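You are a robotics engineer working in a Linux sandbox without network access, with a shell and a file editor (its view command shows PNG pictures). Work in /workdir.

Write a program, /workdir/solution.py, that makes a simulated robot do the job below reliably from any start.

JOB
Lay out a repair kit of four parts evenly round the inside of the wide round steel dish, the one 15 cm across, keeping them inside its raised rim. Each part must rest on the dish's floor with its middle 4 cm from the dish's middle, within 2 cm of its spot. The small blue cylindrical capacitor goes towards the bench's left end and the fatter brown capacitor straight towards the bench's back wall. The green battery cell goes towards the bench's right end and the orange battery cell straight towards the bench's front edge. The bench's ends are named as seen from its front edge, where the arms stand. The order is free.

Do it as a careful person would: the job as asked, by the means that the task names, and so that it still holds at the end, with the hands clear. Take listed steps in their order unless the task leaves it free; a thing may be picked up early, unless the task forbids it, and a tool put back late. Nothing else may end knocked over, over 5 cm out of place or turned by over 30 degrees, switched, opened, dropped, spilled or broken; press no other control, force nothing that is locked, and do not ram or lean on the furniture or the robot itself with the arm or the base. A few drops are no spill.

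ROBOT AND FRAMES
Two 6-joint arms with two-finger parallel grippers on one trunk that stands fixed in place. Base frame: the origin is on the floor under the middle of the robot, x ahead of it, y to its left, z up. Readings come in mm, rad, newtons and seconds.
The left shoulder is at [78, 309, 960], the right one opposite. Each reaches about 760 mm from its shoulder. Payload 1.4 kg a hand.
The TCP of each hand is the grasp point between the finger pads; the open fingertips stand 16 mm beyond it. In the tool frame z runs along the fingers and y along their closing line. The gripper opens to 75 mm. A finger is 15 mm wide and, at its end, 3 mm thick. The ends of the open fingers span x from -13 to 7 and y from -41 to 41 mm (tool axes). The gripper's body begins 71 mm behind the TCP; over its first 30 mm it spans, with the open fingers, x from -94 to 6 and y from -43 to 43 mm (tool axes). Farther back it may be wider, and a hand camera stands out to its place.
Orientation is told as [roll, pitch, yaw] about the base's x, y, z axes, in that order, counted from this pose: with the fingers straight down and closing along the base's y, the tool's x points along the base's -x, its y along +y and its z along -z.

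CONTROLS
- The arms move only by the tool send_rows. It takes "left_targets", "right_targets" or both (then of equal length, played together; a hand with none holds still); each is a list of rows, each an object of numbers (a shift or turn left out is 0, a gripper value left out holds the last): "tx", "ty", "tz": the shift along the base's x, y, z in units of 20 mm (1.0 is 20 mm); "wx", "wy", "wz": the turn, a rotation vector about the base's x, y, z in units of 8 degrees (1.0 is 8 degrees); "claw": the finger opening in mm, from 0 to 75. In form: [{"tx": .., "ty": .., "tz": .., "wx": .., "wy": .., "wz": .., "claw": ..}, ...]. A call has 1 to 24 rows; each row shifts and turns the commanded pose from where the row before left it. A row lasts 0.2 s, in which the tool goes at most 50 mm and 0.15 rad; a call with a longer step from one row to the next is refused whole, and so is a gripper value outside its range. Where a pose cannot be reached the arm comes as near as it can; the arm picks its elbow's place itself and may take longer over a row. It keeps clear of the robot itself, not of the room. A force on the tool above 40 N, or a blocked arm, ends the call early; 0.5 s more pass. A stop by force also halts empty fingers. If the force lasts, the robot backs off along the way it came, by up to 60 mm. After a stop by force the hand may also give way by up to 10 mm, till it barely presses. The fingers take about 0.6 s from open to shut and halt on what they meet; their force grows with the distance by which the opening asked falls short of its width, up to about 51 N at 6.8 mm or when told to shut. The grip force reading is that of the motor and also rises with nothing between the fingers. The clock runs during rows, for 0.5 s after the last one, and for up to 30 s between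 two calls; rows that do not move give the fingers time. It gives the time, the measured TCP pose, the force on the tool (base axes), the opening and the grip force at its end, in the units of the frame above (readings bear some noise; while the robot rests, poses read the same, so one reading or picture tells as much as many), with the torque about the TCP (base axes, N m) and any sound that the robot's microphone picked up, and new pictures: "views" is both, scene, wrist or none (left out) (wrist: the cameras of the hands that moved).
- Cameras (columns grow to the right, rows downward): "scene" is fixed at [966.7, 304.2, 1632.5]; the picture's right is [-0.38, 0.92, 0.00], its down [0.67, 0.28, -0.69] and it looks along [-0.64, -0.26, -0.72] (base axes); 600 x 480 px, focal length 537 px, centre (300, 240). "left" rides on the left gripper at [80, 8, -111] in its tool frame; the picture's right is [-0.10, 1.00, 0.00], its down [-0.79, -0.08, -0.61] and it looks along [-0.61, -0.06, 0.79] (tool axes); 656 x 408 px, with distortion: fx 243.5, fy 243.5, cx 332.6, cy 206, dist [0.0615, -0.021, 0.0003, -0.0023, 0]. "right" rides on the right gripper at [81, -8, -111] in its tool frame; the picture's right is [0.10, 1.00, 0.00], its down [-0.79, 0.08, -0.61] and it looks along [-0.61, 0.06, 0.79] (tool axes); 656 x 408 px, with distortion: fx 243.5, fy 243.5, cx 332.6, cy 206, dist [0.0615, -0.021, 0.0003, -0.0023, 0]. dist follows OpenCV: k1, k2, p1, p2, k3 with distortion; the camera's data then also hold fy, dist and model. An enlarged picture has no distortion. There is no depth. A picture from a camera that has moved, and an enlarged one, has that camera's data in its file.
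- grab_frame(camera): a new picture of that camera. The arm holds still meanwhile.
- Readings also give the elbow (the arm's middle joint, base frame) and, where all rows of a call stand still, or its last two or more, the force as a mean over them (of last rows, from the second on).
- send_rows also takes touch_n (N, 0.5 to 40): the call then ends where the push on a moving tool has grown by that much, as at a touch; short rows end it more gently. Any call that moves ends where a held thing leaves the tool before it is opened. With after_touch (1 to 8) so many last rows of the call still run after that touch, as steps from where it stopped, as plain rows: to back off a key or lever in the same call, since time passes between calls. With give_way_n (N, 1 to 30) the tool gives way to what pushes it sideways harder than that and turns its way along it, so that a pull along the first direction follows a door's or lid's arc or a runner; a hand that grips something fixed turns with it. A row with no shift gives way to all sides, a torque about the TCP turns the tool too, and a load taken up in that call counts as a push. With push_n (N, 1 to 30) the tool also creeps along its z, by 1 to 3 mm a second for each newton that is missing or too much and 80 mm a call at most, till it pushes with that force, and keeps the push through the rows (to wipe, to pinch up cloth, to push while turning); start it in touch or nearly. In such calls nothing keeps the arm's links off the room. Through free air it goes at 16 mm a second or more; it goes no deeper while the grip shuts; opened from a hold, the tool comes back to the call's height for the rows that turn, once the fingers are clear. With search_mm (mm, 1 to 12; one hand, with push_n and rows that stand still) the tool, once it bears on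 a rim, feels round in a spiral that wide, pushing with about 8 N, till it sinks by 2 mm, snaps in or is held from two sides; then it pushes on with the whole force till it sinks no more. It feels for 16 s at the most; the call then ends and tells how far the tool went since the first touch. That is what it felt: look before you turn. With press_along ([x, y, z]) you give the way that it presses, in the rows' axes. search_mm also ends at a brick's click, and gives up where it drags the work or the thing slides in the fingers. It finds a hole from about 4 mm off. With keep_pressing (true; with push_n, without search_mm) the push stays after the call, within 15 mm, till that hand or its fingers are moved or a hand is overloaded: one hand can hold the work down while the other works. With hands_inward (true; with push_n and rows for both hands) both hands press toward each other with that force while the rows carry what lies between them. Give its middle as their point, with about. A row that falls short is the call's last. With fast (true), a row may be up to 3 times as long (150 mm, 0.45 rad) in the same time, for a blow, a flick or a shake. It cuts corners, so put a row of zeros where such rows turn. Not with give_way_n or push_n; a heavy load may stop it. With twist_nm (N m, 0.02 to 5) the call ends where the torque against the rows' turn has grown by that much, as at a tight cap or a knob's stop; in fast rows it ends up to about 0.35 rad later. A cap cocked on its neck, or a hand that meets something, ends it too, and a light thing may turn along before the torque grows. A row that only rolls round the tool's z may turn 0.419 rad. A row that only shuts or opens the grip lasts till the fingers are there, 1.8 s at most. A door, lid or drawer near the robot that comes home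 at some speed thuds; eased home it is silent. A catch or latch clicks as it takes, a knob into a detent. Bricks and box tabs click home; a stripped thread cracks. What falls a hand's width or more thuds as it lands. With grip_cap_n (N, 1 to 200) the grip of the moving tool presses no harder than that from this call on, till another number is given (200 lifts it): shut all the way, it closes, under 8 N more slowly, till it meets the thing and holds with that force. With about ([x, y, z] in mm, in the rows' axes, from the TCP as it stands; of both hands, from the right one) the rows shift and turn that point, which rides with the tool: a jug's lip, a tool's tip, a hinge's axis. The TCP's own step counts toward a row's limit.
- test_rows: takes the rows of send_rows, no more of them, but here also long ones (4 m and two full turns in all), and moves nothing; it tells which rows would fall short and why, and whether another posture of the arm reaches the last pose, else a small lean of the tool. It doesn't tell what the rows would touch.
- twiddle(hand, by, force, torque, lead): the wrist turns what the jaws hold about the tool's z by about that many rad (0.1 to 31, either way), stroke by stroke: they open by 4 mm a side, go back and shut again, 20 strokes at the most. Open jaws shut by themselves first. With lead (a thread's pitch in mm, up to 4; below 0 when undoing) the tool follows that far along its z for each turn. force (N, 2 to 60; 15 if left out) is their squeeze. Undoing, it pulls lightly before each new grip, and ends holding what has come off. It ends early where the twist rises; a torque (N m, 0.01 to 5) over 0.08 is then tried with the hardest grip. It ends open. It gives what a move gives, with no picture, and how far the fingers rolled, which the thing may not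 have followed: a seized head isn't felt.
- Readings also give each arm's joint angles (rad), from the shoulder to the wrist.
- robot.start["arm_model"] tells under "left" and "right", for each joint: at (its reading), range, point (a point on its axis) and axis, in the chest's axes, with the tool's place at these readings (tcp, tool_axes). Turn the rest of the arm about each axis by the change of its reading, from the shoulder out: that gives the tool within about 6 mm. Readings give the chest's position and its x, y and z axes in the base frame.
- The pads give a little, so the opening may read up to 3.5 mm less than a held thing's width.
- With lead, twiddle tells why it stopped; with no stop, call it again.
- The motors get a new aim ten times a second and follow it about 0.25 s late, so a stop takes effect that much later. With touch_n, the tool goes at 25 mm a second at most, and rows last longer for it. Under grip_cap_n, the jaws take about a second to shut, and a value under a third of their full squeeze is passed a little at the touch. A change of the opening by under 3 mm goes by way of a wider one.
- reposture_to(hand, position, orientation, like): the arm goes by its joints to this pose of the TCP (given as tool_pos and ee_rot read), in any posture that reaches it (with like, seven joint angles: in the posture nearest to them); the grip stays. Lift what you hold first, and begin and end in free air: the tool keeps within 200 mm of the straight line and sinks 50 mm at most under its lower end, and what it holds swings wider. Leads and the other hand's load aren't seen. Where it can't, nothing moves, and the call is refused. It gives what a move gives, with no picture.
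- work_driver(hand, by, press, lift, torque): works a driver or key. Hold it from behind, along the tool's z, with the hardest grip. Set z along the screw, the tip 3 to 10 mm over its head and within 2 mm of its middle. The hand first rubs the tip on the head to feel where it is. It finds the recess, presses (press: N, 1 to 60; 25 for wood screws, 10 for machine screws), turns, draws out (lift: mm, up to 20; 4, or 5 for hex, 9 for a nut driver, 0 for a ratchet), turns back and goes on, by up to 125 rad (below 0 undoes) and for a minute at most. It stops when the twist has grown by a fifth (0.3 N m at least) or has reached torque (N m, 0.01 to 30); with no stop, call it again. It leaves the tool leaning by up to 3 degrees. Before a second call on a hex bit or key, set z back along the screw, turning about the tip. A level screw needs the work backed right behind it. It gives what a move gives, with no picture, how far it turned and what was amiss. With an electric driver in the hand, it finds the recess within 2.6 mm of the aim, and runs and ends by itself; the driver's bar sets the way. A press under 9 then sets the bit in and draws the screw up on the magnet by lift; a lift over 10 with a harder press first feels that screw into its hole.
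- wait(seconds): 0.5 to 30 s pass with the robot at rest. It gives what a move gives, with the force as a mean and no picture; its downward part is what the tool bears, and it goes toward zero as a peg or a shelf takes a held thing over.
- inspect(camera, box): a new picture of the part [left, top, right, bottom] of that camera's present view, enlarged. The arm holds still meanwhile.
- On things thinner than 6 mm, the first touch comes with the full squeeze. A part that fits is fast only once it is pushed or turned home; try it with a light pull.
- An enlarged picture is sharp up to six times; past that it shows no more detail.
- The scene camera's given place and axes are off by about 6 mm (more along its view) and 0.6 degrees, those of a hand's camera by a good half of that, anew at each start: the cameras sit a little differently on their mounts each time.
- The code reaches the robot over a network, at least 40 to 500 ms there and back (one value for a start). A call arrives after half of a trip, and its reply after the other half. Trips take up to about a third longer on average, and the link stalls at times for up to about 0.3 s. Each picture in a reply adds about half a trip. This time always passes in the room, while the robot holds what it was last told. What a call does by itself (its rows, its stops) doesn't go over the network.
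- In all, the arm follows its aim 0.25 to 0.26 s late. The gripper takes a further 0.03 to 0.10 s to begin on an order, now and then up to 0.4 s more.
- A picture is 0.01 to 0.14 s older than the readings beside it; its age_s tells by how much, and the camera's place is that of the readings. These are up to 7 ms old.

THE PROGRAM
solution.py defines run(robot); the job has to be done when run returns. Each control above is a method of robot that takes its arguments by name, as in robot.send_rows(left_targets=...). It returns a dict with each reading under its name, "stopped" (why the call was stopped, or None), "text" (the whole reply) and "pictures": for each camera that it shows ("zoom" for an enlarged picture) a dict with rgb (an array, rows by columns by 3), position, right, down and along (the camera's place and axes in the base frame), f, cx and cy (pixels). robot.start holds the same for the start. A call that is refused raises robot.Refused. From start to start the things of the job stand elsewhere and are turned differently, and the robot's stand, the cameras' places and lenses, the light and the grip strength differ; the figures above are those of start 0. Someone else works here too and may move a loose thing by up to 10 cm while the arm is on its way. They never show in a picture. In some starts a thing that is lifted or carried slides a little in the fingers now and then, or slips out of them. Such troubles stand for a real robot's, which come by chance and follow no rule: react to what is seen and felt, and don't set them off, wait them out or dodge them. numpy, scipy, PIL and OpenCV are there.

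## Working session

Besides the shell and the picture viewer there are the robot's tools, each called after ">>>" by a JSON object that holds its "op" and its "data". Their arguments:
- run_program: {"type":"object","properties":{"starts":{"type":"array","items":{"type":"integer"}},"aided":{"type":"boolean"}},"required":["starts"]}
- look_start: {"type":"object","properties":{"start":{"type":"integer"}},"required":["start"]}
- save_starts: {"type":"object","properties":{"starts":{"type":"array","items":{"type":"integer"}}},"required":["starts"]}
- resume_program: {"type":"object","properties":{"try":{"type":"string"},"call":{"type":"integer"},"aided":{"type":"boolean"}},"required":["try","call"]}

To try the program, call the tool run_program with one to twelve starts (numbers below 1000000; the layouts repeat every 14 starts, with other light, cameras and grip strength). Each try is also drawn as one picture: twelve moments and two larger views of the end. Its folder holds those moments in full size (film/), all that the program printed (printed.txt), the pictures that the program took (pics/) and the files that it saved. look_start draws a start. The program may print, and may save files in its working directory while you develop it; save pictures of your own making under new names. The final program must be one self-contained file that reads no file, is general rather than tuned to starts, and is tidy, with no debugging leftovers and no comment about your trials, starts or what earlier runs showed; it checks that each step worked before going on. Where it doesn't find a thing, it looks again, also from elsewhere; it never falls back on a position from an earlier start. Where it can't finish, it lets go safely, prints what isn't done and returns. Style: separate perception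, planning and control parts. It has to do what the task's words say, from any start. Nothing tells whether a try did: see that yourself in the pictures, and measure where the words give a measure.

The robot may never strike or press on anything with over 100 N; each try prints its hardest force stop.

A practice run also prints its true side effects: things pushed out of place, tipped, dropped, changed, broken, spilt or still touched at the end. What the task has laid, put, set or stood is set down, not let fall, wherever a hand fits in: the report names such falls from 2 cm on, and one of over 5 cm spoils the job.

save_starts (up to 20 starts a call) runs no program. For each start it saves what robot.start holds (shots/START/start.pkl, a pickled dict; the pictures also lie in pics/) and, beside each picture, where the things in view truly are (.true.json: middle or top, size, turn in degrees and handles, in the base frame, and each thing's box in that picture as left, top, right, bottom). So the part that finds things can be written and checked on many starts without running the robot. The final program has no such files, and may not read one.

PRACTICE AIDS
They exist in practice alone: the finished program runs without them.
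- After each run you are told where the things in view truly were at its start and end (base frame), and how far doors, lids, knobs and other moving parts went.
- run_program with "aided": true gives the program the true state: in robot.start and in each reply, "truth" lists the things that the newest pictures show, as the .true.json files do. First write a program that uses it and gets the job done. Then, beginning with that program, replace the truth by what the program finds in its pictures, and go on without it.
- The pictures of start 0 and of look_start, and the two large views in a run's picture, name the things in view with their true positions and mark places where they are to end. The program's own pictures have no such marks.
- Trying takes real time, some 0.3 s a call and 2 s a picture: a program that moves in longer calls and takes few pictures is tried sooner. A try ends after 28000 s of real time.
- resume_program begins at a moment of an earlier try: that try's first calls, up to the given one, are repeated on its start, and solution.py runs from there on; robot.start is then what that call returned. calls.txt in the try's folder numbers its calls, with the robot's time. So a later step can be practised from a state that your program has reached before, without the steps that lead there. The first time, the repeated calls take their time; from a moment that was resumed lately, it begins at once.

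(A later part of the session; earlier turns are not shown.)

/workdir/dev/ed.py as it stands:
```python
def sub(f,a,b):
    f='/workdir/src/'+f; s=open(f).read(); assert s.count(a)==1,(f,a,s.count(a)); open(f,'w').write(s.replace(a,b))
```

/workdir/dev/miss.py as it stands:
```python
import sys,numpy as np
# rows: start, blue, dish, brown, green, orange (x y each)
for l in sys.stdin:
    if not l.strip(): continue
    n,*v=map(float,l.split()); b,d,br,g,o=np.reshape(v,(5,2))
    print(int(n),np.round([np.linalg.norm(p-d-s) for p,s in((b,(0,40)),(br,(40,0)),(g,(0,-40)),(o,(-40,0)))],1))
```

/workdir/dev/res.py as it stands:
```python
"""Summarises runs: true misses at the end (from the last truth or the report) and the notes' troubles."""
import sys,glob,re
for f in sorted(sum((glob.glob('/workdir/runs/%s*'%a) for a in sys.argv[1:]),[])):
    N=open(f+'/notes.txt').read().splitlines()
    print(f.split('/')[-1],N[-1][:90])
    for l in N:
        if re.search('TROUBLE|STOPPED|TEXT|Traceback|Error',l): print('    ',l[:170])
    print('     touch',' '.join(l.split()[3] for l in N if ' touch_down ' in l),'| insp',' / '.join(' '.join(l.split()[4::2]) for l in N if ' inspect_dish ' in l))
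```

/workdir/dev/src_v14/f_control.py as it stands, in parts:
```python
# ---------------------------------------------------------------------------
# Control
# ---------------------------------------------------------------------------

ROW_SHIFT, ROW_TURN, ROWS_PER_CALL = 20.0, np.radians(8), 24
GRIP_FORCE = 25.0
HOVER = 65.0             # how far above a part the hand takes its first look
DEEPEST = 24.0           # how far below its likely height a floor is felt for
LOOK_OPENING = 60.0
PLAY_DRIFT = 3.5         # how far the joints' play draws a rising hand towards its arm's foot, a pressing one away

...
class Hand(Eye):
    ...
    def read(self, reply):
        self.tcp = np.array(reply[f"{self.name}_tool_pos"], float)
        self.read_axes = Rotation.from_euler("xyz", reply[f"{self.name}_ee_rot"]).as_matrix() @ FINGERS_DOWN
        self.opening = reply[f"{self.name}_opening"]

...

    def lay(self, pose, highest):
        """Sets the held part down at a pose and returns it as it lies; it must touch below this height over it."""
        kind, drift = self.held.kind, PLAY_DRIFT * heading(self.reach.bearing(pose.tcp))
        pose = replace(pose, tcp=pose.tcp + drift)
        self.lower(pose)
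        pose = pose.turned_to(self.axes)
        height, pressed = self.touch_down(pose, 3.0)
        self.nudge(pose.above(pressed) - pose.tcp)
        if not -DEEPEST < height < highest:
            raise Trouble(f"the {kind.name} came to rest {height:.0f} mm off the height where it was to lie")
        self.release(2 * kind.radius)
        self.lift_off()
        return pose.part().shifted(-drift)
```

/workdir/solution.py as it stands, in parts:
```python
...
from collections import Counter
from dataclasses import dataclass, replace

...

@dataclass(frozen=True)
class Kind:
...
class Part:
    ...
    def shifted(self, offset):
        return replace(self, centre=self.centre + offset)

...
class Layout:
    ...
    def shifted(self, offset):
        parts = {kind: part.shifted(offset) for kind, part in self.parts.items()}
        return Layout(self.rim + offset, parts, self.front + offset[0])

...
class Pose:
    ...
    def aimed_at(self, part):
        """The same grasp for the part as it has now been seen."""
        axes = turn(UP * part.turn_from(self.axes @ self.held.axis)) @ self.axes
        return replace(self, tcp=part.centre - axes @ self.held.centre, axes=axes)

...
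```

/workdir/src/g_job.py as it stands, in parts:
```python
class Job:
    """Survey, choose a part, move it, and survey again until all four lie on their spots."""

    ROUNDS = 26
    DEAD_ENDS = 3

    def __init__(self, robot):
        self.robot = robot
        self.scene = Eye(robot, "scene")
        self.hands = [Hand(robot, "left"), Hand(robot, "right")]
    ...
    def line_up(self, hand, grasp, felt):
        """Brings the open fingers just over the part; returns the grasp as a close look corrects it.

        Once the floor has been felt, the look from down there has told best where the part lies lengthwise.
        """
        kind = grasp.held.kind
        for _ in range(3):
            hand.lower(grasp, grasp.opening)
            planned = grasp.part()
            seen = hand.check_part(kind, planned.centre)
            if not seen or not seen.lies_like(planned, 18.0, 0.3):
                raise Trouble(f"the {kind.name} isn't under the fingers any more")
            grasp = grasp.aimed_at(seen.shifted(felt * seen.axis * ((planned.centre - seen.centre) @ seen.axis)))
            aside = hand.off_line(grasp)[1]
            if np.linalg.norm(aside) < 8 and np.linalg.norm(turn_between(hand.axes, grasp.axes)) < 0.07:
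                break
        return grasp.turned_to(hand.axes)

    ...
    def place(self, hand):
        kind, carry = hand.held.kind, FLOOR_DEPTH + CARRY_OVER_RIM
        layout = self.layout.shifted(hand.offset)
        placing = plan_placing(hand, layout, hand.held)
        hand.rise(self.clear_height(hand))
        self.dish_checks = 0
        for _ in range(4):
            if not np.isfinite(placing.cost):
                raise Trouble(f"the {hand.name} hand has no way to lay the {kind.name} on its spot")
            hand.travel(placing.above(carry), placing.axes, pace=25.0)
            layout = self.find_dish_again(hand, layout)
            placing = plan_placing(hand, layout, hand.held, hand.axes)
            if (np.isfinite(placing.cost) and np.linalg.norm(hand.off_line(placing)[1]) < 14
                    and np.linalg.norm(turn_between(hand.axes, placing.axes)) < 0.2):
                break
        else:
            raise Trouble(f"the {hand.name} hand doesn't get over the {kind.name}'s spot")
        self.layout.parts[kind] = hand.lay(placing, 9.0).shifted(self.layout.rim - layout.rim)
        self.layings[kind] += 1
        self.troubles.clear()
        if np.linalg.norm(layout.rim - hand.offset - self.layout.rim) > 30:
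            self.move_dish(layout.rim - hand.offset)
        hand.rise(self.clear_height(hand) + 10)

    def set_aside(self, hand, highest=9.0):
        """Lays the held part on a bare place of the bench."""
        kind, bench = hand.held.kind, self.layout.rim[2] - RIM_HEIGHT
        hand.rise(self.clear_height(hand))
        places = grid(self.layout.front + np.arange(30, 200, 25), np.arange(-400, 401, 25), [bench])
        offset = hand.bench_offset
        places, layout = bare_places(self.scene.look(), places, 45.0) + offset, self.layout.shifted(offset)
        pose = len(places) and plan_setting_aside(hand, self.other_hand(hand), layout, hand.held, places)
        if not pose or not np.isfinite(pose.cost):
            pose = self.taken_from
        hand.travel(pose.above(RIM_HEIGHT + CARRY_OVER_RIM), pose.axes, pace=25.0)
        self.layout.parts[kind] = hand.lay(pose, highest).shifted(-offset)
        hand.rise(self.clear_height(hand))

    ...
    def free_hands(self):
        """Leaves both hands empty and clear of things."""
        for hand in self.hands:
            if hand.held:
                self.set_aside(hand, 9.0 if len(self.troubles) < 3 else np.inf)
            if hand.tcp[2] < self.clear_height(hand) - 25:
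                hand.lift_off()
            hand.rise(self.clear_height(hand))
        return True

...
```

```bash
cd /workdir; python dev/miss.py <<'E'
112 471 -70 469 -108 512 -114 471 -147 428 -108
113 498 -48 499 -81 541 -84 497 -120 454 -83
119 431 -99 428 -138 470 -144 429 -177 384 -140
121 551 108 555 69 596 70 561 32 519 68
133 431 -103 428 -138 469 -142 427 -177 387 -139
135 564 109 555 69 592 66 557 35 517 75
147 425 -98 428 -138 470 -143 431 -178 385 -137
149 550 109 555 69 592 68 555 31 524 71
122 565 70 564 29 609 27 560 -6 532 32
116 480 116 477 76 518 74 486 36 439 78
E
python dev/res.py 015; awk '$1>=140' runs/015_start149/notes.txt | grep -v -E " (rise|lift_off|release|lower) " | cut -c1-140 | head -120
```

```text
112 [2.8 6.7 2.2 1. ]
113 [7.1 3.6 2.2 5.4]
119 [3.2 6.3 1.4 4.5]
121 [4.1 1.4 6.7 4.1]
133 [5.8 4.1 1.4 1.4]
135 [9.  4.2 6.3 6.3]
147 [3.  5.4 3.  3.2]
149 [5.  3.2 2.  9.2]
122 [1.4 5.4 6.4 8.5]
116 [3.  2.2 9.  2.8]
015_start112 277 t427 survey  blu 6 bro 4 gre 4 ora 1
     touch -3.76 -0.55 0.32 0.07 -2.87 -0.11 -0.26 -1.16 | insp 4 408 180 247 / 5 3 181 248 / 7 5 4 247 / 6 4 4 0 / 6 4 4 1
015_start113 279 t446 survey  blu 6 bro 7 gre 3 ora 5
     touch -5.05 -0.33 -0.09 -1.35 -1.34 -1.86 2.52 -1.12 | insp 6 478 158 219 / 6 2 157 218 / 6 6 4 218 / 4 6 2 5 / 6 7 3 5
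015_start116 277 t388 survey  blu 2 bro 4 gre 11 ora 3
     touch 2.90 0.03 -0.52 0.40 -0.06 -2.47 4.37 3.10 3.36 | insp 1 175 308 350 / 1 2 308 351 / 1 1 9 350 / 1 1 9 3 / 2 4 11 3
015_start119 270 t373 survey  blu 2 bro 4 gre 2 ora 2
     touch -2.47 -0.41 2.22 -0.48 -2.34 -1.37 -0.37 -1.56 | insp 280 2 189 275 / 1 3 190 275 / 2 4 1 275 / 2 4 2 2 / 2 4 2 2
015_start121 308 t436 survey  blu 3 bro 3 gre 7 ora 6
     touch -1.94 -1.03 -1.06 -1.15 -1.15 -1.32 -3.09 1.99 0.33 | insp 2 328 319 351 / 3 2 319 350 / 1 4 7 350 / 1 3 6 4 / 3 3 7 6
015_start122 268 t414 survey  blu 2 bro 5 gre 6 ora 8
     touch -1.28 1.84 1.87 -0.70 -0.84 -0.43 0.61 -0.22 | insp 1 185 322 297 / 2 5 322 298 / 3 5 7 298 / 3 5 7 7 / 2 5 6 8
015_start133 271 t368 survey  blu 5 bro 1 gre 2 ora 1
     touch 1.83 2.34 -0.75 -0.81 -2.52 -2.00 -0.25 -2.18 | insp 5 456 188 275 / 5 3 188 275 / 5 2 2 275 / 5 1 2 1 / 5 1 2 1
015_start135 294 t434 survey  blu 6 bro 6 gre 6 ora 7
     touch 2.83 0.68 -0.39 1.84 -4.92 1.49 -0.60 1.60 -1.51 | insp 7 328 321 354 / 6 6 321 353 / 7 5 6 353 / 6 4 7 6 / 6 6 6 7
015_start147 273 t440 survey  blu 1 bro 2 gre 3 ora 3
     touch 3.59 -0.75 -0.03 -0.03 -4.03 -0.24 0.01 -0.12 | insp 3 453 190 276 / 3 2 190 276 / 2 4 2 276 / 1 3 3 3 / 1 2 3 3
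015_start149 345 t519 survey  blu 5 bro 3 gre 3 ora 10
     touch -1.69 1.19 -4.40 0.06 1.24 1.89 -2.57 1.72 -1.08 0.09 | insp 1 328 319 351 / 3 2 319 352 / 3 3 9 351 / 3 4 10 11 / 2 2 12 11 / 1 3 5 11 / 5 3 3 10
141 t215 recognise_part <gre [ 554.2 -287.9  858.1] ax[0.01, -1.0, -0.0] m1.74 1> 
141 t215 calibrate_twist  | right [ 540.8 -261.8  936.7] [92. -9. 36.] o27.1
142 t215 recognise_part <gre [ 554.2 -287.6  858.1] ax[0.01, -1.0, -0.0] m1.75 1> 
142 t215 approach <side -1 lean 37 True <pose [ 552.4 -283.6  869.4] [90. -9. 37.] o27 c3.3>> 
144 t221 recognise_part <gre [ 554.1 -287.   858.1] ax[0.01, -1.0, -0.0] m1.76 1> 
154 t233 touch_down 1.24 8.60 | right [ 552.7 -284.   870.6] [ 90. -10.  37.] o27.0
155 t233 recognise_part <gre [ 554.4 -282.7  858.4] ax[0.04, -1.0, -0.0] m1.44 1> 
156 t238 grip  | right [ 552.4 -284.4  869.3] [ 90. -10.  38.] o13.8
161 t248 travel  | right [546.9  17.4 937.3] [159. -16.  37.] o13.8
166 t252 find_dish <dish [558.   70.7 891.6] tilt[ 0.1  0.6 -0. ] s0.79> 
176 t265 touch_down 1.89 8.30 | right [554.5  33.9 884.3] [160. -17.  37.] o13.8
183 t277 travel  | right [453.9  -8.6 988.8] [-144.    0.   19.] o60.7
186 t279 find_dish <dish [556.   70.8 892.5] tilt[-0.4 -0.6 -0. ] s0.88> 
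190 t282 recognise_part <blu [559.9 110.2 870.7] ax[-1.0, -0.09, -0.0] m1.70 1> 
191 t282 recognise_part <bro [596.9  62.1 872.2] ax[0.29, -0.96, -0.0] m1.37 0> 
192 t282 recognise_part <gre [559.9  37.1 872.4] ax[0.94, -0.34, -0.0] m1.80 1> 
192 t282 inspect_dish  blu 3 bro 3 gre 9 ora 351
193 t291 travel  | right [ 224.1 -437.5 1020.2] [140.   0.  10.] o60.7
194 t291 find_dish <dish [548.8  72.3 891.4] tilt[-0.  0. -0.] s0.91> 
195 t291 find_dish <dish [553.8  66.3 882.4] tilt[ 0.  0. -0.] s0.94> 
196 t291 recognise_part <ora [ 577.3 -274.9  847.5] ax[0.01, -1.0, -0.0] m1.79 1> 
196 t291 survey  blu 3 bro 3 gre 9 ora 351
198 t303 travel  | right [ 564.6 -300.9  939. ] [-90.  12.  36.] o31.4
202 t305 recognise_part <ora [ 581.2 -274.7  858.4] ax[-0.0, -1.0, -0.0] m1.82 1> 
202 t305 calibrate_twist  | right [ 564.7 -300.9  939. ] [-90.  12.  36.] o31.4
203 t305 recognise_part <ora [ 581.  -274.4  858.4] ax[-0.01, -1.0, -0.0] m1.82 1> 
203 t305 approach <side 1 lean 37 True <pose [ 578.4 -286.4  870. ] [-91.  12.  37.] o31 c1.4>> 
205 t311 recognise_part <ora [ 581.8 -275.7  858.4] ax[0.02, -1.0, -0.0] m1.82 1> 
216 t325 touch_down -2.57 8.50 | right [ 580.2 -287.   867.4] [-90.  13.  37.] o31.4
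217 t325 recognise_part <ora [ 582.2 -268.7  854.1] ax[0.03, -1.0, -0.0] m1.80 1> 
218 t329 grip  | right [ 579.9 -286.8  865.4] [-91.  12.  38.] o13.8
223 t340 travel  | right [520.   51.2 941.5] [-140.  -12.   37.] o13.7
226 t342 find_dish <dish [556.9  73.3 891.6] tilt[ 0.3 -0.1 -0. ] s0.84> 
235 t353 touch_down 1.72 7.70 | right [514.2  66.5 884.6] [-150.  -12.   37.] o13.7
241 t361 travel  | right [456.2  -4.5 978.7] [-144.   -0.   19.] o59.7
244 t363 find_dish <dish [554.6  71.4 893.5] tilt[-0.1  0.2 -0. ] s0.85> 
248 t366 recognise_part <blu [557.7 110.9 871.8] ax[-1.0, -0.04, -0.0] m1.70 1> 
249 t366 recognise_part <bro [594.4  61.5 873.3] ax[-0.27, 0.96, 0.0] m1.54 0> 
250 t366 recognise_part <gre [559.4  37.8 873.4] ax[-0.95, 0.31, 0.0] m1.72 1> 
251 t366 recognise_part <ora [528.9  75.9 872.6] ax[0.87, 0.49, 0.0] m1.79 0> 
251 t366 inspect_dish  blu 3 bro 4 gre 10 ora 11
252 t377 travel  | right [ 223.8 -437.1 1021. ] [140.   0.  10.] o59.7
253 t377 find_dish <dish [549.1  71.9 890.7] tilt[-0.  0. -0.] s0.91> 
254 t377 find_dish <dish [553.8  66.3 882.3] tilt[ 0.  0. -0.] s0.96> 
254 t377 survey  blu 3 bro 4 gre 10 ora 11
255 t384 travel  | left [517.4  83.4 979.4] [155.   0.  19.] o59.8
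258 t386 find_dish <dish [558.9  60.7 895. ] tilt[-0.5 -1.  -0. ] s0.86> 
262 t390 recognise_part <blu [563.4 101.3 873.2] ax[-1.0, -0.04, -0.0] m1.80 1> 
263 t390 recognise_part <bro [602.1  53.3 874.7] ax[-0.32, 0.95, 0.0] m1.25 1> 
264 t390 recognise_part <bro [602.4  52.7 874.7] ax[-0.32, 0.95, 0.0] m1.20 1> 
265 t390 recognise_part <gre [566.3  27.4 874.8] ax[0.95, -0.3, -0.0] m1.74 1> 
266 t390 recognise_part <ora [533.5  64.1 874.1] ax[0.87, 0.49, 0.0] m1.72 1> 
266 t390 inspect_dish  blu 2 bro 2 gre 12 ora 11
267 t402 travel  | left [ 223.4  437.1 1018.7] [-140.   -0.   10.] o59.8
268 t402 find_dish <dish [548.9  72.2 891.1] tilt[ 0.  0. -0.] s0.91> 
269 t402 find_dish <dish [553.8  66.3 882.3] tilt[ 0.  0. -0.] s0.96> 
269 t402 survey  blu 2 bro 2 gre 12 ora 11
270 t410 travel  | left [550.3  37.1 957.1] [163.   3.  32.] o30.8
273 t412 find_dish <dish [552.9  57.5 899.7] tilt[-0.3  0.6 -0. ] s0.81> 
277 t415 recognise_part <gre [557.4  23.7 879.6] ax[0.96, -0.29, -0.0] m1.65 1> 
277 t415 approach <side -1 lean 32 True <pose [554.9  24.4 889.8] [163.   0.  32.] o31 c0.0>> 
279 t420 recognise_part <gre [556.6  22.8 879.6] ax[0.96, -0.29, -0.0] m1.60 1> 
287 t430 touch_down -1.08 7.50 | left [554.5  23.6 888.7] [163.   0.  32.] o30.8
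288 t430 recognise_part <gre [556.8  23.5 878.4] ax[0.95, -0.31, -0.0] m1.57 1> 
289 t435 grip  | left [555.7  22.3 888.5] [163.   0.  33.] o13.1
293 t440 travel  | left [550.8  23.3 909.4] [169.   3.  30.] o13.1
296 t442 find_dish <dish [552.9  60.2 900.9] tilt[ 0.6  1.3 -0. ] s0.82> 
308 t456 touch_down 0.09 8.80 | left [547.6  20.9 890.3] [170.   1.  34.] o13.1
314 t466 travel  | left [520.3  77.5 984.5] [155.  -0.  19.] o59.9
317 t468 find_dish <dish [560.1  63.1 896.5] tilt[-0.2 -2.2 -0. ] s0.83> 
323 t473 recognise_part <blu [565.4 103.3 874.7] ax[-1.0, -0.05, -0.0] m1.82 1> 
324 t473 recognise_part <bro [603.8  54.7 876.2] ax[-0.33, 0.95, 0.0] m1.23 1> 
325 t473 recognise_part <bro [603.6  54.9 876.2] ax[-0.33, 0.94, 0.0] m1.27 1> 
326 t473 recognise_part <gre [560.8  25.2 875.6] ax[0.98, -0.19, -0.0] m1.79 1> 
327 t473 recognise_part <ora [534.7  66.1 875.6] ax[0.87, 0.5, 0.0] m1.73 0> 
327 t473 inspect_dish  blu 1 bro 3 gre 5 ora 11
328 t487 travel  | left [ 223.4  437.3 1012.2] [-140.   -0.   10.] o59.9
329 t487 find_dish <dish [549.7  71.3 889.7] tilt[-0.  0. -0.] s0.95> 
330 t487 find_dish <dish [553.9  66.3 882.5] tilt[ 0.  0. -0.] s0.95> 
330 t487 survey  blu 1 bro 3 gre 5 ora 11
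331 t496 travel  | left [512.2  85.8 978.6] [155.   0.  18.] o59.9
334 t498 find_dish <dish [557.3  60.3 898.3] tilt[-1.8  1.2 -0. ] s0.85> 
338 t502 recognise_part <blu [558.7  99.4 876.5] ax[-1.0, -0.05, -0.0] m1.77 1> 
339 t502 recognise_part <bro [598.3  52.3 878. ] ax[-0.35, 0.94, 0.0] m1.23 1> 
340 t502 recognise_part <bro [597.7  52.4 878. ] ax[-0.34, 0.94, 0.0] m1.23 1> 
341 t502 recognise_part <gre [556.   22.3 877.4] ax[0.98, -0.18, -0.0] m1.80 1> 
342 t502 recognise_part <ora [531.1  63.2 877.4] ax[0.86, 0.51, 0.0] m1.75 1> 
342 t502 inspect_dish  blu 5 bro 3 gre 3 ora 10
343 t519 travel  | left [ 223.4  437.  1022.8] [-141.   -0.   10.] o59.9
344 t519 find_dish <dish [549.6  71.4 889.8] tilt[-0.  0. -0.] s0.95> 
345 t519 find_dish <dish [553.8  66.3 882.5] tilt[ 0.  0. -0.] s0.95> 
345 t519 survey  blu 5 bro 3 gre 3 ora 10
```

```bash
cd /workdir; cat > /tmp/e.py <<'E'
exec(open('dev/ed.py').read())
sub('g_job.py','''            grasp = grasp.aimed_at(seen.shifted(felt * seen.axis * ((planned.centre - seen.centre) @ seen.axis)))
''','''            if felt:
                seen = seen.shifted(seen.axis * ((planned.centre - seen.centre) @ seen.axis))
            grasp = grasp.aimed_at(seen)
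''')
sub('g_job.py','''class Job:
''','''# ---------------------------------------------------------------------------
# The job
# ---------------------------------------------------------------------------

class Job:
''')
sub('f_control.py','''LOOK_OPENING = 60.0
''','''HIGHEST = 9.0            # how far above its likely height a part may come to rest and still be let go
LOOK_OPENING = 60.0
''')
sub('f_control.py','def lay(self, pose, highest):','def lay(self, pose, highest=HIGHEST):')
sub('g_job.py','hand.lay(placing, 9.0)','hand.lay(placing)')
sub('g_job.py','def set_aside(self, hand, highest=9.0):','def set_aside(self, hand, highest=HIGHEST):')
sub('g_job.py','self.set_aside(hand, 9.0 if','self.set_aside(hand, HIGHEST if')
E
python /tmp/e.py; dev/build.sh final; awk 'length>120{print FILENAME": "FNR": "length}' solution.py; grep -n -E "open\(|pickle|truth|aided|import " solution.py; grep -n "#" solution.py | grep -v -- "-----" | sed 's/  */ /g' | cut -c1-170; python - <<'E'
import re
s=open('/workdir/solution.py').read()
print('triple blank lines:',len(re.findall(r'\n\n\n\n',s)),'| top-level defs without two blank lines:',[m.group(1) for m in re.finditer(r'[^\n]\n\n?((?:def|class) \w+|@dataclass)',s) if not s[:m.start(1)].rstrip().endswith(('dataclass','dataclass(frozen=True)','---'))])
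print(repr(s[-80:]))
E
```

```text
1492 solution.py
7:import copy
8:from collections import Counter
9:from dataclasses import dataclass, replace
11:import cv2
12:import numpy as np
13:from scipy.ndimage import map_coordinates
14:from scipy.optimize import least_squares
15:from scipy.spatial.transform import Rotation
20:# The bench top's likely height, how far off that may be, and the stretch of it that is searched.
24:# The dish, told from the middle of its rim.
29:# A finger in the tool frame: its tip's corner on the camera's side and, by height
30:# above the tip, how thick it is and where its back edge lies.
35:TIP_UNSEEN = 2.0 # so much of a finger's reach doesn't show in a picture
42: hues: tuple # degrees, in the opponent colour plane
44: sleeve: float # length of the coloured cylinder
45: tail: float # length of what sticks out beyond it
47: spot: float # heading of its spot from the dish's middle
96:# Perception
214: rim: np.ndarray # the middle of the rim, once the camera is turned by tilt
215: tilt: np.ndarray # the turn of the camera that makes the dish level
216: support: float # the share of the visible outline that lies on an edge
257: # The rim ends in a bright lip; the ring may be lighter or darker than the wall.
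296:RISE_DOUBT = (-8.5, 1.5) # errors of height that a part's size in a picture can't tell from none
303: centre: np.ndarray # of the coloured cylinder
304: axis: np.ndarray # points to the tail
306: match: float = 0.0 # how well the picture bore it out, up to 2
307: nearer: np.ndarray = 0.0 # the shift along the line of sight that its size in the picture calls for
354: needed = np.interp(smooth.max(-1), [130, 220], [0.24, 0.11]) # glare pales a colour
462: weights = np.array([1.0, 0.4 if kind.leads else 1.0]) # of edges and colour; a capacitor's gloss pales its side
528:# Planning
531:APPROACH = 24.0 # how far above a grasp its straight approach begins
532:CARRY_OVER_RIM = 14.0 # the gap between a carried part and the rim's height
533:RELEASE_PLAY = 10.0 # how much wider than a part the fingers open to let it go
534:DETOUR_COST = 60.0 # of setting a part down on the way, for the other hand or a new grasp
594: front: float = np.inf # the least x at which the bench has been seen to bear something
646: held: Part = None # the part in the tool frame
708: # With the lower fingertip on the floor, this much of the shut fingers reaches past the part's axis.
771: direct: bool # whether it can then lay the part on its spot
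791:# Control
796:HOVER = 65.0 # how far above a part the hand takes its first look
797:DEEPEST = 24.0 # how far below its likely height a floor is felt for
798:HIGHEST = 9.0 # how far above its likely height a part may come to rest and still be let go
800:PLAY_DRIFT = 3.5 # how far the joints' play draws a rising hand towards its arm's foot, a pressing one away
865: self.tilt = np.eye(3) # turns the orientation that is read into the true one, about the base's axes
866: self.twist = np.eye(3) # the like about the tool's z
867: self.levelled = -UP # the tool's z when the tilt was measured
868: self.camera_shift = np.zeros(3) # from the camera's given place to its true one, tool frame
869: self.offset = np.zeros(3) # from the scene camera's places to this arm's
870: self.bench_lift = None # the like for the bench's height, once the fingers have felt it
875: self.aim, self.aim_axes = self.tcp, self.read_axes # the commanded pose, which the soft joints trail
988: lag = UP * max(lag[2], 0.0) # only the sag lasts through a long way
1060: pressed, delays = -6.0, 0 # an arm that has just risen is slow to follow
1104:# The job
1117: self.layout = None # in the scene camera's terms
1118: self.dish_checks = 2 # how often a hand's camera has looked into the dish since anything happened there
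1119: self.fallen = set() # parts that have fallen and are to be set down properly wherever they lie
1120: self.attempts = Counter() # by hand and kind
1121: self.layings = Counter() # by kind
1122: self.troubles = [] # those since a part was last laid in the dish
1123: self.taken_from = None # the pose at which the held part was picked up
1167: # Looking
1298: # Moving parts
1357: # On the bench so small a difference is the arm's own error, which holds for the neighbours too.
1403: # The part lies where the camera's line of sight met the floor that the fingers have now felt.
1458: # When things go wrong
triple blank lines: 0 | top-level defs without two blank lines: []
't(f"Not done: the {kind.name} {state}.")\n\n\ndef run(robot):\n    Job(robot).run()\n'
```

```bash
cd /workdir; python -c "print([n%14 for n in [4200,5307,7716,9103,12003,20026,31410,50017,77010,140011,420012,980013]])"; md5sum solution.py
```

```text
[0, 1, 2, 3, 5, 6, 8, 9, 10, 11, 12, 13]
a22a3746636512a3acd4d2200f7eb203  solution.py
```

>>> {"op": "run_program", "data": {"starts": [4200,5307,7716,9103,12003,20026,31410,50017,77010,140011,420012,980013]}}

```text
start 4200: the program ran to its end; ended at 445 s after 271 calls; force stops 0; side effects: none; picture: runs/016_start4200/film.png
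truly, at the start (base frame, mm): capacitor middle [480.0, 373.0, 856.0], turned -90.0 degrees; steel parts dish middle [469.0, -108.0, 871.0], turned -90.0 degrees; capacitor middle [517.0, 297.0, 858.0], turned -90.0 degrees; battery cell middle [481.0, -326.0, 857.0], turned -90.0 degrees; battery cell middle [545.0, -325.0, 857.0], turned -90.0 degrees; windowed chip middle [653.0, 478.0, 859.0], turned -92.0 degrees; spare memory chip middle [652.0, 535.0, 858.0], turned -95.0 degrees; blue wiping cloth middle [474.0, 778.0, 851.0]; tester socket lever middle [685.0, 389.0, 901.0], turned to 0.0 degrees (shut 0.0, open 85.0); chip tray middle [672.0, 500.0, 854.0], turned -90.0 degrees; red test probe middle [634.0, -366.0, 856.0], turned -90.0 degrees; red banana plug middle [666.0, -345.0, 855.0], turned 63.0 degrees; windowed chip middle [691.0, 478.0, 859.0], turned -87.0 degrees
truly, at the end (base frame, mm): capacitor middle [468.0, -70.0, 870.0], turned 158.0 degrees; steel parts dish middle [469.0, -108.0, 871.0], turned -90.0 degrees; capacitor middle [511.0, -113.0, 872.0], turned -79.0 degrees; battery cell middle [472.0, -147.0, 871.0], turned 179.0 degrees; battery cell middle [429.0, -107.0, 871.0], turned 90.0 degrees; red test probe middle [634.0, -366.0, 856.0], turned -90.0 degrees
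truly, parts that move: tester socket lever turns from 0 (shut) to 85 (open) degrees: 0 at the start, 0 to 0 on the way, 0 at the end; test key slides from 0 (shut) to 2 (open) mm: -0 at the start, -0 to -0 on the way, -0 at the end; eraser timer dial turns from 0 (shut) to 270 (open) degrees: 0 at the start, 0 to 0 on the way, 0 at the end; colour trimmer turns from 0 (shut) to 240 (open) degrees: 40 at the start, 40 to 40 on the way, 40 at the end
All four parts lie on their spots.

start 5307: the program ran to its end; ended at 490 s after 286 calls; force stops 0; side effects: none; picture: runs/016_start5307/film.png
truly, at the start (base frame, mm): capacitor middle [491.0, 282.0, 856.0], turned -90.0 degrees; steel parts dish middle [499.0, -81.0, 871.0], turned -90.0 degrees; capacitor middle [519.0, 393.0, 858.0], turned -90.0 degrees; battery cell middle [468.0, -274.0, 857.0], turned -90.0 degrees; battery cell middle [596.0, -253.0, 857.0], turned -90.0 degrees; red test probe middle [634.0, -316.0, 856.0], turned -90.0 degrees; red banana plug middle [666.0, -295.0, 855.0], turned 63.0 degrees; tester socket lever middle [685.0, 439.0, 901.0], turned to 0.0 degrees (shut 0.0, open 85.0); chip tray middle [672.0, 550.0, 854.0], turned -90.0 degrees
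truly, at the end (base frame, mm): capacitor middle [497.0, -41.0, 870.0], turned 157.0 degrees; steel parts dish middle [499.0, -81.0, 871.0], turned -90.0 degrees; capacitor middle [539.0, -84.0, 872.0], turned 100.0 degrees; battery cell middle [496.0, -120.0, 871.0], turned 176.0 degrees; battery cell middle [457.0, -81.0, 871.0], turned -91.0 degrees
truly, parts that move: tester socket lever turns from 0 (shut) to 85 (open) degrees: 0 at the start, 0 to 0 on the way, 0 at the end; colour trimmer turns from 0 (shut) to 240 (open) degrees: 40 at the start, 40 to 40 on the way, 40 at the end; test key slides from 0 (shut) to 2 (open) mm: -0 at the start, -0 to -0 on the way, -0 at the end
All four parts lie on their spots.

start 7716: the program ran to its end; ended at 558 s after 347 calls; force stops 0; side effects: none; picture: runs/016_start7716/film.png
truly, at the start (base frame, mm): capacitor middle [531.0, 266.0, 856.0], turned -90.0 degrees; steel parts dish middle [509.0, 93.0, 871.0], turned -90.0 degrees; capacitor middle [591.0, 318.0, 858.0], turned -90.0 degrees; battery cell middle [428.0, -263.0, 857.0], turned -90.0 degrees; battery cell middle [603.0, -262.0, 857.0], turned -90.0 degrees; blue wiping cloth middle [474.0, 828.0, 851.0]; windowed chip middle [653.0, 528.0, 859.0], turned -92.0 degrees
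truly, at the end (base frame, mm): capacitor middle [502.0, 131.0, 870.0], turned 180.0 degrees; steel parts dish middle [509.0, 93.0, 871.0], turned -90.0 degrees; capacitor middle [547.0, 95.0, 872.0], turned 110.0 degrees; battery cell middle [504.0, 51.0, 871.0], turned 179.0 degrees; battery cell middle [473.0, 100.0, 871.0], turned -94.0 degrees
truly, parts that move: colour trimmer turns from 0 (shut) to 240 (open) degrees: 40 at the start, 40 to 40 on the way, 40 at the end; test key slides from 0 (shut) to 2 (open) mm: -0 at the start, -0 to -0 on the way, -0 at the end; tester socket lever turns from 0 (shut) to 85 (open) degrees: 0 at the start, 0 to 0 on the way, 0 at the end; top tool cabinet drawer slides from 0 (shut) to 335 (open) mm: 0 at the start, 0 to 0 on the way, 0 at the end
All four parts lie on their spots.

start 9103: the program ran to its end; ended at 541 s after 281 calls; force stops 0; side effects: none; picture: runs/016_start9103/film.png
truly, at the start (base frame, mm): capacitor middle [407.0, 216.0, 856.0], turned -90.0 degrees; steel parts dish middle [423.0, 85.0, 871.0], turned -90.0 degrees; capacitor middle [439.0, 278.0, 858.0], turned -90.0 degrees; battery cell middle [478.0, -306.0, 857.0], turned -90.0 degrees; battery cell middle [531.0, -289.0, 857.0], turned -90.0 degrees; video chip middle [672.0, 101.0, 861.0], turned -90.0 degrees; test key middle [642.0, 330.0, 878.0], slid to -0.0 (shut 0.0, open 2.0); colour trimmer middle [683.0, 145.0, 860.0], turned to 40.0 degrees (shut 0.0, open 240.0); display chip middle [672.0, 37.0, 861.0], turned -90.0 degrees; tester socket lever middle [635.0, 390.0, 901.0], turned to 0.0 degrees (shut 0.0, open 85.0); processor chip middle [672.0, -26.0, 861.0], turned -90.0 degrees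; U16 memory chip middle [704.0, 136.0, 861.0], turned -90.0 degrees
truly, at the end (base frame, mm): capacitor middle [424.0, 126.0, 870.0], turned 7.0 degrees; steel parts dish middle [423.0, 85.0, 871.0], turned -90.0 degrees; capacitor middle [460.0, 85.0, 872.0], turned 88.0 degrees; battery cell middle [420.0, 43.0, 871.0], turned 169.0 degrees; battery cell middle [380.0, 82.0, 871.0], turned 100.0 degrees; red test probe middle [584.0, -366.0, 856.0], turned -90.0 degrees; red banana plug middle [616.0, -345.0, 855.0], turned 63.0 degrees
truly, parts that move: test key slides from 0 (shut) to 2 (open) mm: -0 at the start, -0 to -0 on the way, -0 at the end; colour trimmer turns from 0 (shut) to 240 (open) degrees: 40 at the start, 40 to 40 on the way, 40 at the end; tester socket lever turns from 0 (shut) to 85 (open) degrees: 0 at the start, 0 to 0 on the way, 0 at the end
All four parts lie on their spots.

start 12003: the program ran to its end; ended at 499 s after 288 calls; force stops 0; side effects: none; picture: runs/016_start12003/film.png
truly, at the start (base frame, mm): capacitor middle [429.0, 237.0, 856.0], turned -90.0 degrees; steel parts dish middle [424.0, -63.0, 871.0], turned -90.0 degrees; capacitor middle [528.0, 190.0, 858.0], turned -90.0 degrees; battery cell middle [449.0, -330.0, 857.0], turned -90.0 degrees; battery cell middle [534.0, -316.0, 857.0], turned -90.0 degrees; red test probe middle [634.0, -366.0, 856.0], turned -90.0 degrees
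truly, at the end (base frame, mm): capacitor middle [423.0, -25.0, 870.0], turned 170.0 degrees; steel parts dish middle [424.0, -63.0, 871.0], turned -90.0 degrees; capacitor middle [464.0, -69.0, 872.0], turned -72.0 degrees; battery cell middle [424.0, -102.0, 871.0], turned 170.0 degrees; battery cell middle [381.0, -65.0, 871.0], turned 101.0 degrees; red test probe middle [634.0, -366.0, 856.0], turned -90.0 degrees; blue wiping cloth middle [474.0, 778.0, 851.0]
truly, parts that move: colour trimmer turns from 0 (shut) to 240 (open) degrees: 40 at the start, 40 to 40 on the way, 40 at the end; test key slides from 0 (shut) to 2 (open) mm: -0 at the start, -0 to -0 on the way, -0 at the end; tester socket lever turns from 0 (shut) to 85 (open) degrees: 0 at the start, 0 to 0 on the way, 0 at the end; top tool cabinet drawer slides from 0 (shut) to 335 (open) mm: 0 at the start, 0 to 0 on the way, 0 at the end
All four parts lie on their spots.

start 20026: the program ran to its end; ended at 445 s after 267 calls; force stops 0; side effects: none; picture: runs/016_start20026/film.png
truly, at the start (base frame, mm): capacitor middle [465.0, 205.0, 856.0], turned -90.0 degrees; steel parts dish middle [434.0, -14.0, 871.0], turned -90.0 degrees; capacitor middle [603.0, 193.0, 858.0], turned -90.0 degrees; battery cell middle [423.0, -374.0, 857.0], turned -90.0 degrees; battery cell middle [592.0, -359.0, 857.0], turned -90.0 degrees; blue wiping cloth middle [474.0, 728.0, 851.0]; windowed chip middle [653.0, 428.0, 859.0], turned -92.0 degrees; spare memory chip middle [652.0, 485.0, 858.0], turned -95.0 degrees; chip tray middle [672.0, 450.0, 854.0], turned -90.0 degrees; tester socket lever middle [685.0, 339.0, 901.0], turned to 0.0 degrees (shut 0.0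, open 85.0); windowed chip middle [691.0, 428.0, 859.0], turned -87.0 degrees; flux brush middle [642.0, 650.0, 860.0], turned -86.0 degrees; spare memory chip middle [692.0, 485.0, 858.0], turned -86.0 degrees
truly, at the end (base frame, mm): capacitor middle [441.0, 25.0, 870.0], turned 0.0 degrees; steel parts dish middle [434.0, -14.0, 871.0], turned -90.0 degrees; capacitor middle [470.0, -17.0, 872.0], turned -91.0 degrees; battery cell middle [437.0, -54.0, 871.0], turned -11.0 degrees; battery cell middle [389.0, -11.0, 871.0], turned 99.0 degrees; red test probe middle [634.0, -416.0, 856.0], turned -90.0 degrees
truly, parts that move: tester socket lever turns from 0 (shut) to 85 (open) degrees: 0 at the start, 0 to 0 on the way, 0 at the end; colour trimmer turns from 0 (shut) to 240 (open) degrees: 40 at the start, 40 to 40 on the way, 40 at the end; test key slides from 0 (shut) to 2 (open) mm: -0 at the start, -0 to -0 on the way, -0 at the end; top tool cabinet drawer slides from 0 (shut) to 335 (open) mm: 0 at the start, 0 to 0 on the way, 0 at the end
All four parts lie on their spots.

start 31410: the program ran to its end; ended at 479 s after 265 calls; force stops 0; side effects: none; picture: runs/016_start31410/film.png
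truly, at the start (base frame, mm): capacitor middle [431.0, 293.0, 856.0], turned -90.0 degrees; steel parts dish middle [494.0, 18.0, 871.0], turned -90.0 degrees; capacitor middle [492.0, 316.0, 858.0], turned -90.0 degrees; battery cell middle [499.0, -278.0, 857.0], turned -90.0 degrees; battery cell middle [602.0, -263.0, 857.0], turned -90.0 degrees; blue wiping cloth middle [474.0, 778.0, 851.0]; windowed chip middle [653.0, 478.0, 859.0], turned -92.0 degrees; spare memory chip middle [652.0, 535.0, 858.0], turned -95.0 degrees; chip tray middle [672.0, 500.0, 854.0], turned -90.0 degrees; tester socket lever middle [685.0, 389.0, 901.0], turned to 0.0 degrees (shut 0.0, open 85.0)
truly, at the end (base frame, mm): capacitor middle [491.0, 59.0, 870.0], turned 179.0 degrees; steel parts dish middle [494.0, 18.0, 871.0], turned -90.0 degrees; capacitor middle [537.0, 15.0, 872.0], turned -68.0 degrees; battery cell middle [497.0, -20.0, 871.0], turned -177.0 degrees; battery cell middle [452.0, 17.0, 871.0], turned -98.0 degrees; red test probe middle [634.0, -366.0, 856.0], turned -90.0 degrees
truly, parts that move: tester socket lever turns from 0 (shut) to 85 (open) degrees: 0 at the start, 0 to 0 on the way, 0 at the end; colour trimmer turns from 0 (shut) to 240 (open) degrees: 40 at the start, 40 to 40 on the way, 40 at the end; test key slides from 0 (shut) to 2 (open) mm: -0 at the start, -0 to -0 on the way, -0 at the end
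All four parts lie on their spots.

start 50017: the program ran to its end; ended at 642 s after 399 calls; force stops 0; side effects: none; picture: runs/016_start50017/film.png
truly, at the start (base frame, mm): capacitor middle [555.0, 286.0, 856.0], turned -90.0 degrees; steel parts dish middle [555.0, 69.0, 871.0], turned -90.0 degrees; capacitor middle [615.0, 393.0, 858.0], turned -90.0 degrees; battery cell middle [554.0, -290.0, 857.0], turned -90.0 degrees; battery cell middle [581.0, -276.0, 857.0], turned -90.0 degrees; blue wiping cloth middle [524.0, 778.0, 851.0]
truly, at the end (base frame, mm): capacitor middle [560.0, 107.0, 870.0], turned 1.0 degrees; steel parts dish middle [556.0, 67.0, 871.0], turned -89.0 degrees; capacitor middle [599.0, 63.0, 872.0], turned 101.0 degrees; battery cell middle [560.0, 29.0, 871.0], turned -140.0 degrees; battery cell middle [523.0, 69.0, 871.0], turned -138.0 degrees
truly, parts that move: test key slides from 0 (shut) to 2 (open) mm: -0 at the start, -0 to -0 on the way, -0 at the end; tester socket lever turns from 0 (shut) to 85 (open) degrees: 0 at the start, 0 to 0 on the way, 0 at the end; colour trimmer turns from 0 (shut) to 240 (open) degrees: 40 at the start, 40 to 40 on the way, 40 at the end; eraser timer dial turns from 0 (shut) to 270 (open) degrees: 0 at the start, 0 to 0 on the way, 0 at the end
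All four parts lie on their spots.

start 77010: the program ran to its end; ended at 429 s after 268 calls; force stops 0; side effects: none; picture: runs/016_start77010/film.png
truly, at the start (base frame, mm): capacitor middle [484.0, 230.0, 856.0], turned -90.0 degrees; steel parts dish middle [564.0, 29.0, 871.0], turned -90.0 degrees; capacitor middle [557.0, 205.0, 858.0], turned -90.0 degrees; battery cell middle [391.0, -283.0, 857.0], turned -90.0 degrees; battery cell middle [476.0, -265.0, 857.0], turned -90.0 degrees; blue wiping cloth middle [474.0, 778.0, 851.0]; windowed chip middle [653.0, 478.0, 859.0], turned -92.0 degrees; spare memory chip middle [652.0, 535.0, 858.0], turned -95.0 degrees; tester socket lever middle [685.0, 389.0, 901.0], turned to 0.0 degrees (shut 0.0, open 85.0); chip tray middle [672.0, 500.0, 854.0], turned -90.0 degrees
truly, at the end (base frame, mm): capacitor middle [558.0, 69.0, 870.0], turned -169.0 degrees; steel parts dish middle [564.0, 29.0, 871.0], turned -90.0 degrees; capacitor middle [609.0, 29.0, 872.0], turned -59.0 degrees; battery cell middle [566.0, -3.0, 871.0], turned -158.0 degrees; battery cell middle [529.0, 30.0, 871.0], turned -131.0 degrees; red test probe middle [634.0, -366.0, 856.0], turned -90.0 degrees
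truly, parts that move: tester socket lever turns from 0 (shut) to 85 (open) degrees: 0 at the start, 0 to 0 on the way, 0 at the end; test key slides from 0 (shut) to 2 (open) mm: -0 at the start, -0 to -0 on the way, -0 at the end; colour trimmer turns from 0 (shut) to 240 (open) degrees: 40 at the start, 40 to 40 on the way, 40 at the end
All four parts lie on their spots.

start 140011: the program ran to its end; ended at 485 s after 275 calls; force stops 0; side effects: none; picture: runs/016_start140011/film.png
truly, at the start (base frame, mm): capacitor middle [441.0, 247.0, 856.0], turned -90.0 degrees; steel parts dish middle [486.0, -29.0, 871.0], turned -90.0 degrees; capacitor middle [548.0, 196.0, 858.0], turned -90.0 degrees; battery cell middle [526.0, -332.0, 857.0], turned -90.0 degrees; battery cell middle [632.0, -323.0, 857.0], turned -90.0 degrees; blue wiping cloth middle [524.0, 728.0, 851.0]
truly, at the end (base frame, mm): capacitor middle [479.0, 12.0, 870.0], turned 167.0 degrees; steel parts dish middle [486.0, -29.0, 871.0], turned -90.0 degrees; capacitor middle [526.0, -34.0, 872.0], turned -72.0 degrees; battery cell middle [484.0, -69.0, 871.0], turned -9.0 degrees; battery cell middle [443.0, -29.0, 871.0], turned 90.0 degrees
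truly, parts that move: test key slides from 0 (shut) to 2 (open) mm: -0 at the start, -0 to -0 on the way, -0 at the end; tester socket lever turns from 0 (shut) to 85 (open) degrees: 0 at the start, 0 to 0 on the way, 0 at the end; colour trimmer turns from 0 (shut) to 240 (open) degrees: 40 at the start, 40 to 40 on the way, 40 at the end
All four parts lie on their spots.

start 420012: the program ran to its end; ended at 525 s after 316 calls; force stops 0; side effects: none; picture: runs/016_start420012/film.png
truly, at the start (base frame, mm): capacitor middle [466.0, 269.0, 856.0], turned -90.0 degrees; steel parts dish middle [508.0, 83.0, 871.0], turned -90.0 degrees; capacitor middle [591.0, 317.0, 858.0], turned -90.0 degrees; battery cell middle [455.0, -265.0, 857.0], turned -90.0 degrees; battery cell middle [583.0, -256.0, 857.0], turned -90.0 degrees; windowed chip middle [653.0, 528.0, 859.0], turned -92.0 degrees; spare memory chip middle [652.0, 585.0, 858.0], turned -95.0 degrees
truly, at the end (base frame, mm): capacitor middle [505.0, 122.0, 870.0], turned 177.0 degrees; steel parts dish middle [507.0, 82.0, 871.0], turned -91.0 degrees; capacitor middle [549.0, 82.0, 872.0], turned 97.0 degrees; battery cell middle [496.0, 42.0, 871.0], turned -162.0 degrees; battery cell middle [465.0, 72.0, 871.0], turned -97.0 degrees; red test probe middle [634.0, -316.0, 856.0], turned -90.0 degrees
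truly, parts that move: colour trimmer turns from 0 (shut) to 240 (open) degrees: 40 at the start, 40 to 40 on the way, 40 at the end; test key slides from 0 (shut) to 2 (open) mm: -0 at the start, -0 to -0 on the way, -0 at the end; tester socket lever turns from 0 (shut) to 85 (open) degrees: 0 at the start, 0 to 0 on the way, 0 at the end
Setback: the green cell isn't under the fingers any more.
All four parts lie on their spots.

start 980013: the program ran to its end; ended at 464 s after 277 calls; force stops 0; side effects: none; picture: runs/016_start980013/film.png
truly, at the start (base frame, mm): capacitor middle [398.0, 266.0, 856.0], turned -90.0 degrees; steel parts dish middle [525.0, 28.0, 871.0], turned -90.0 degrees; capacitor middle [553.0, 223.0, 858.0], turned -90.0 degrees; battery cell middle [458.0, -280.0, 857.0], turned -90.0 degrees; battery cell middle [594.0, -271.0, 857.0], turned -90.0 degrees; red test probe middle [634.0, -366.0, 856.0], turned -90.0 degrees
truly, at the end (base frame, mm): capacitor middle [521.0, 68.0, 870.0], turned 179.0 degrees; steel parts dish middle [525.0, 28.0, 871.0], turned -90.0 degrees; capacitor middle [570.0, 26.0, 872.0], turned -69.0 degrees; battery cell middle [528.0, -8.0, 871.0], turned -179.0 degrees; battery cell middle [488.0, 27.0, 871.0], turned -110.0 degrees; red test probe middle [634.0, -366.0, 856.0], turned -90.0 degrees
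truly, parts that move: colour trimmer turns from 0 (shut) to 240 (open) degrees: 40 at the start, 40 to 40 on the way, 40 at the end; test key slides from 0 (shut) to 2 (open) mm: -0 at the start, -0 to -0 on the way, -0 at the end; tester socket lever turns from 0 (shut) to 85 (open) degrees: 0 at the start, 0 to 0 on the way, 0 at the end
All four parts lie on their spots.
```

```bash
cd /workdir; python dev/miss.py <<'E'
4200 468 -70 469 -108 511 -113 472 -147 429 -107
5307 497 -41 499 -81 539 -84 496 -120 457 -81
7716 502 131 509 93 547 95 504 51 473 100
9103 424 126 423 85 460 85 420 43 380 82
12003 423 -25 424 -63 464 -69 424 -102 381 -65
20026 441 25 434 -14 470 -17 437 -54 389 -11
31410 491 59 494 18 537 15 497 -20 452 17
50017 560 107 556 67 599 63 560 29 523 69
77010 558 69 564 29 609 29 566 -3 529 30
140011 479 12 486 -29 526 -34 484 -69 443 -29
420012 505 122 507 82 549 82 496 42 465 72
980013 521 68 525 28 570 26 528 -8 488 27
E
ls runs/016_start420012 runs/016_start420012/film; ls runs/016_start420012/pics | wc -l; ls runs/016_start420012/pics | head -8; sed -n '1,4p' runs/016_start420012/calls.txt | cut -c1-250; grep -n -v send_rows runs/016_start420012/calls.txt | awk -F: '$1>200' | cut -c1-110
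```

```text
4200 [2.2 5.4 3.2 1. ]
5307 [2.  3.  3.2 2. ]
7716 [7.3 2.8 5.4 8.1]
9103 [1.4 3.  3.6 4.2]
12003 [2.2 6.  1.  3.6]
20026 [7.1 5.  3.  5.8]
31410 [3.2 4.2 3.6 2.2]
50017 [4.  5.  4.5 7.3]
77010 [6.  5.  8.2 5.1]
140011 [7.1 5.  2.  3. ]
420012 [ 2.   2.  11.  10.2]
980013 [4.  5.4 5.  3.2]
runs/016_start420012:
calls.txt
film
film.png
pics
printed.txt
solution.py

runs/016_start420012/film:
00_0s.png
01_21s.png
02_70s.png
03_93s.png
04_118s.png
05_144s.png
06_205s.png
07_247s.png
08_312s.png
09_394s.png
10_494s.png
11_525s.png
236
000_left.json
000_left.png
000_right.json
000_right.png
000_scene.json
000_scene.png
004_scene.json
004_scene.png
1 3.1 s send_rows
2 6.9 s send_rows
3 7.0 s grab_frame
4 15.6 s inspect
226:226 375.6 s grab_frame
227:227 377.3 s wait
228:228 377.5 s grab_frame
229:229 379.2 s wait
230:230 379.3 s grab_frame
231:231 381.4 s grab_frame
232:232 383.1 s wait
233:233 383.2 s grab_frame
234:234 383.6 s inspect
235:235 385.0 s inspect
236:236 386.3 s inspect
238:238 393.9 s grab_frame
239:239 395.2 s inspect
240:240 396.6 s inspect
243:243 406.1 s grab_frame
244:244 407.8 s wait
245:245 407.9 s grab_frame
246:246 408.3 s inspect
247:247 411.3 s inspect
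249:249 416.5 s inspect
251:251 420.4 s inspect
262:262 433.3 s inspect
269:269 448.8 s grab_frame
270:270 450.5 s wait
271:271 450.6 s grab_frame
289:289 473.0 s grab_frame
290:290 474.7 s wait
291:291 474.8 s grab_frame
292:292 477.0 s grab_frame
293:293 478.8 s wait
294:294 478.9 s grab_frame
295:295 479.3 s inspect
296:296 480.8 s inspect
297:297 482.6 s inspect
298:298 485.7 s inspect
300:300 494.1 s grab_frame
301:301 495.7 s inspect
303:303 502.1 s grab_frame
304:304 503.8 s wait
305:305 503.9 s grab_frame
306:306 506.2 s grab_frame
307:307 508.0 s wait
308:308 508.1 s grab_frame
309:309 508.4 s inspect
310:310 510.1 s inspect
311:311 511.4 s inspect
312:312 512.7 s inspect
313:313 515.4 s inspect
315:315 522.5 s grab_frame
316:316 524.4 s inspect
```

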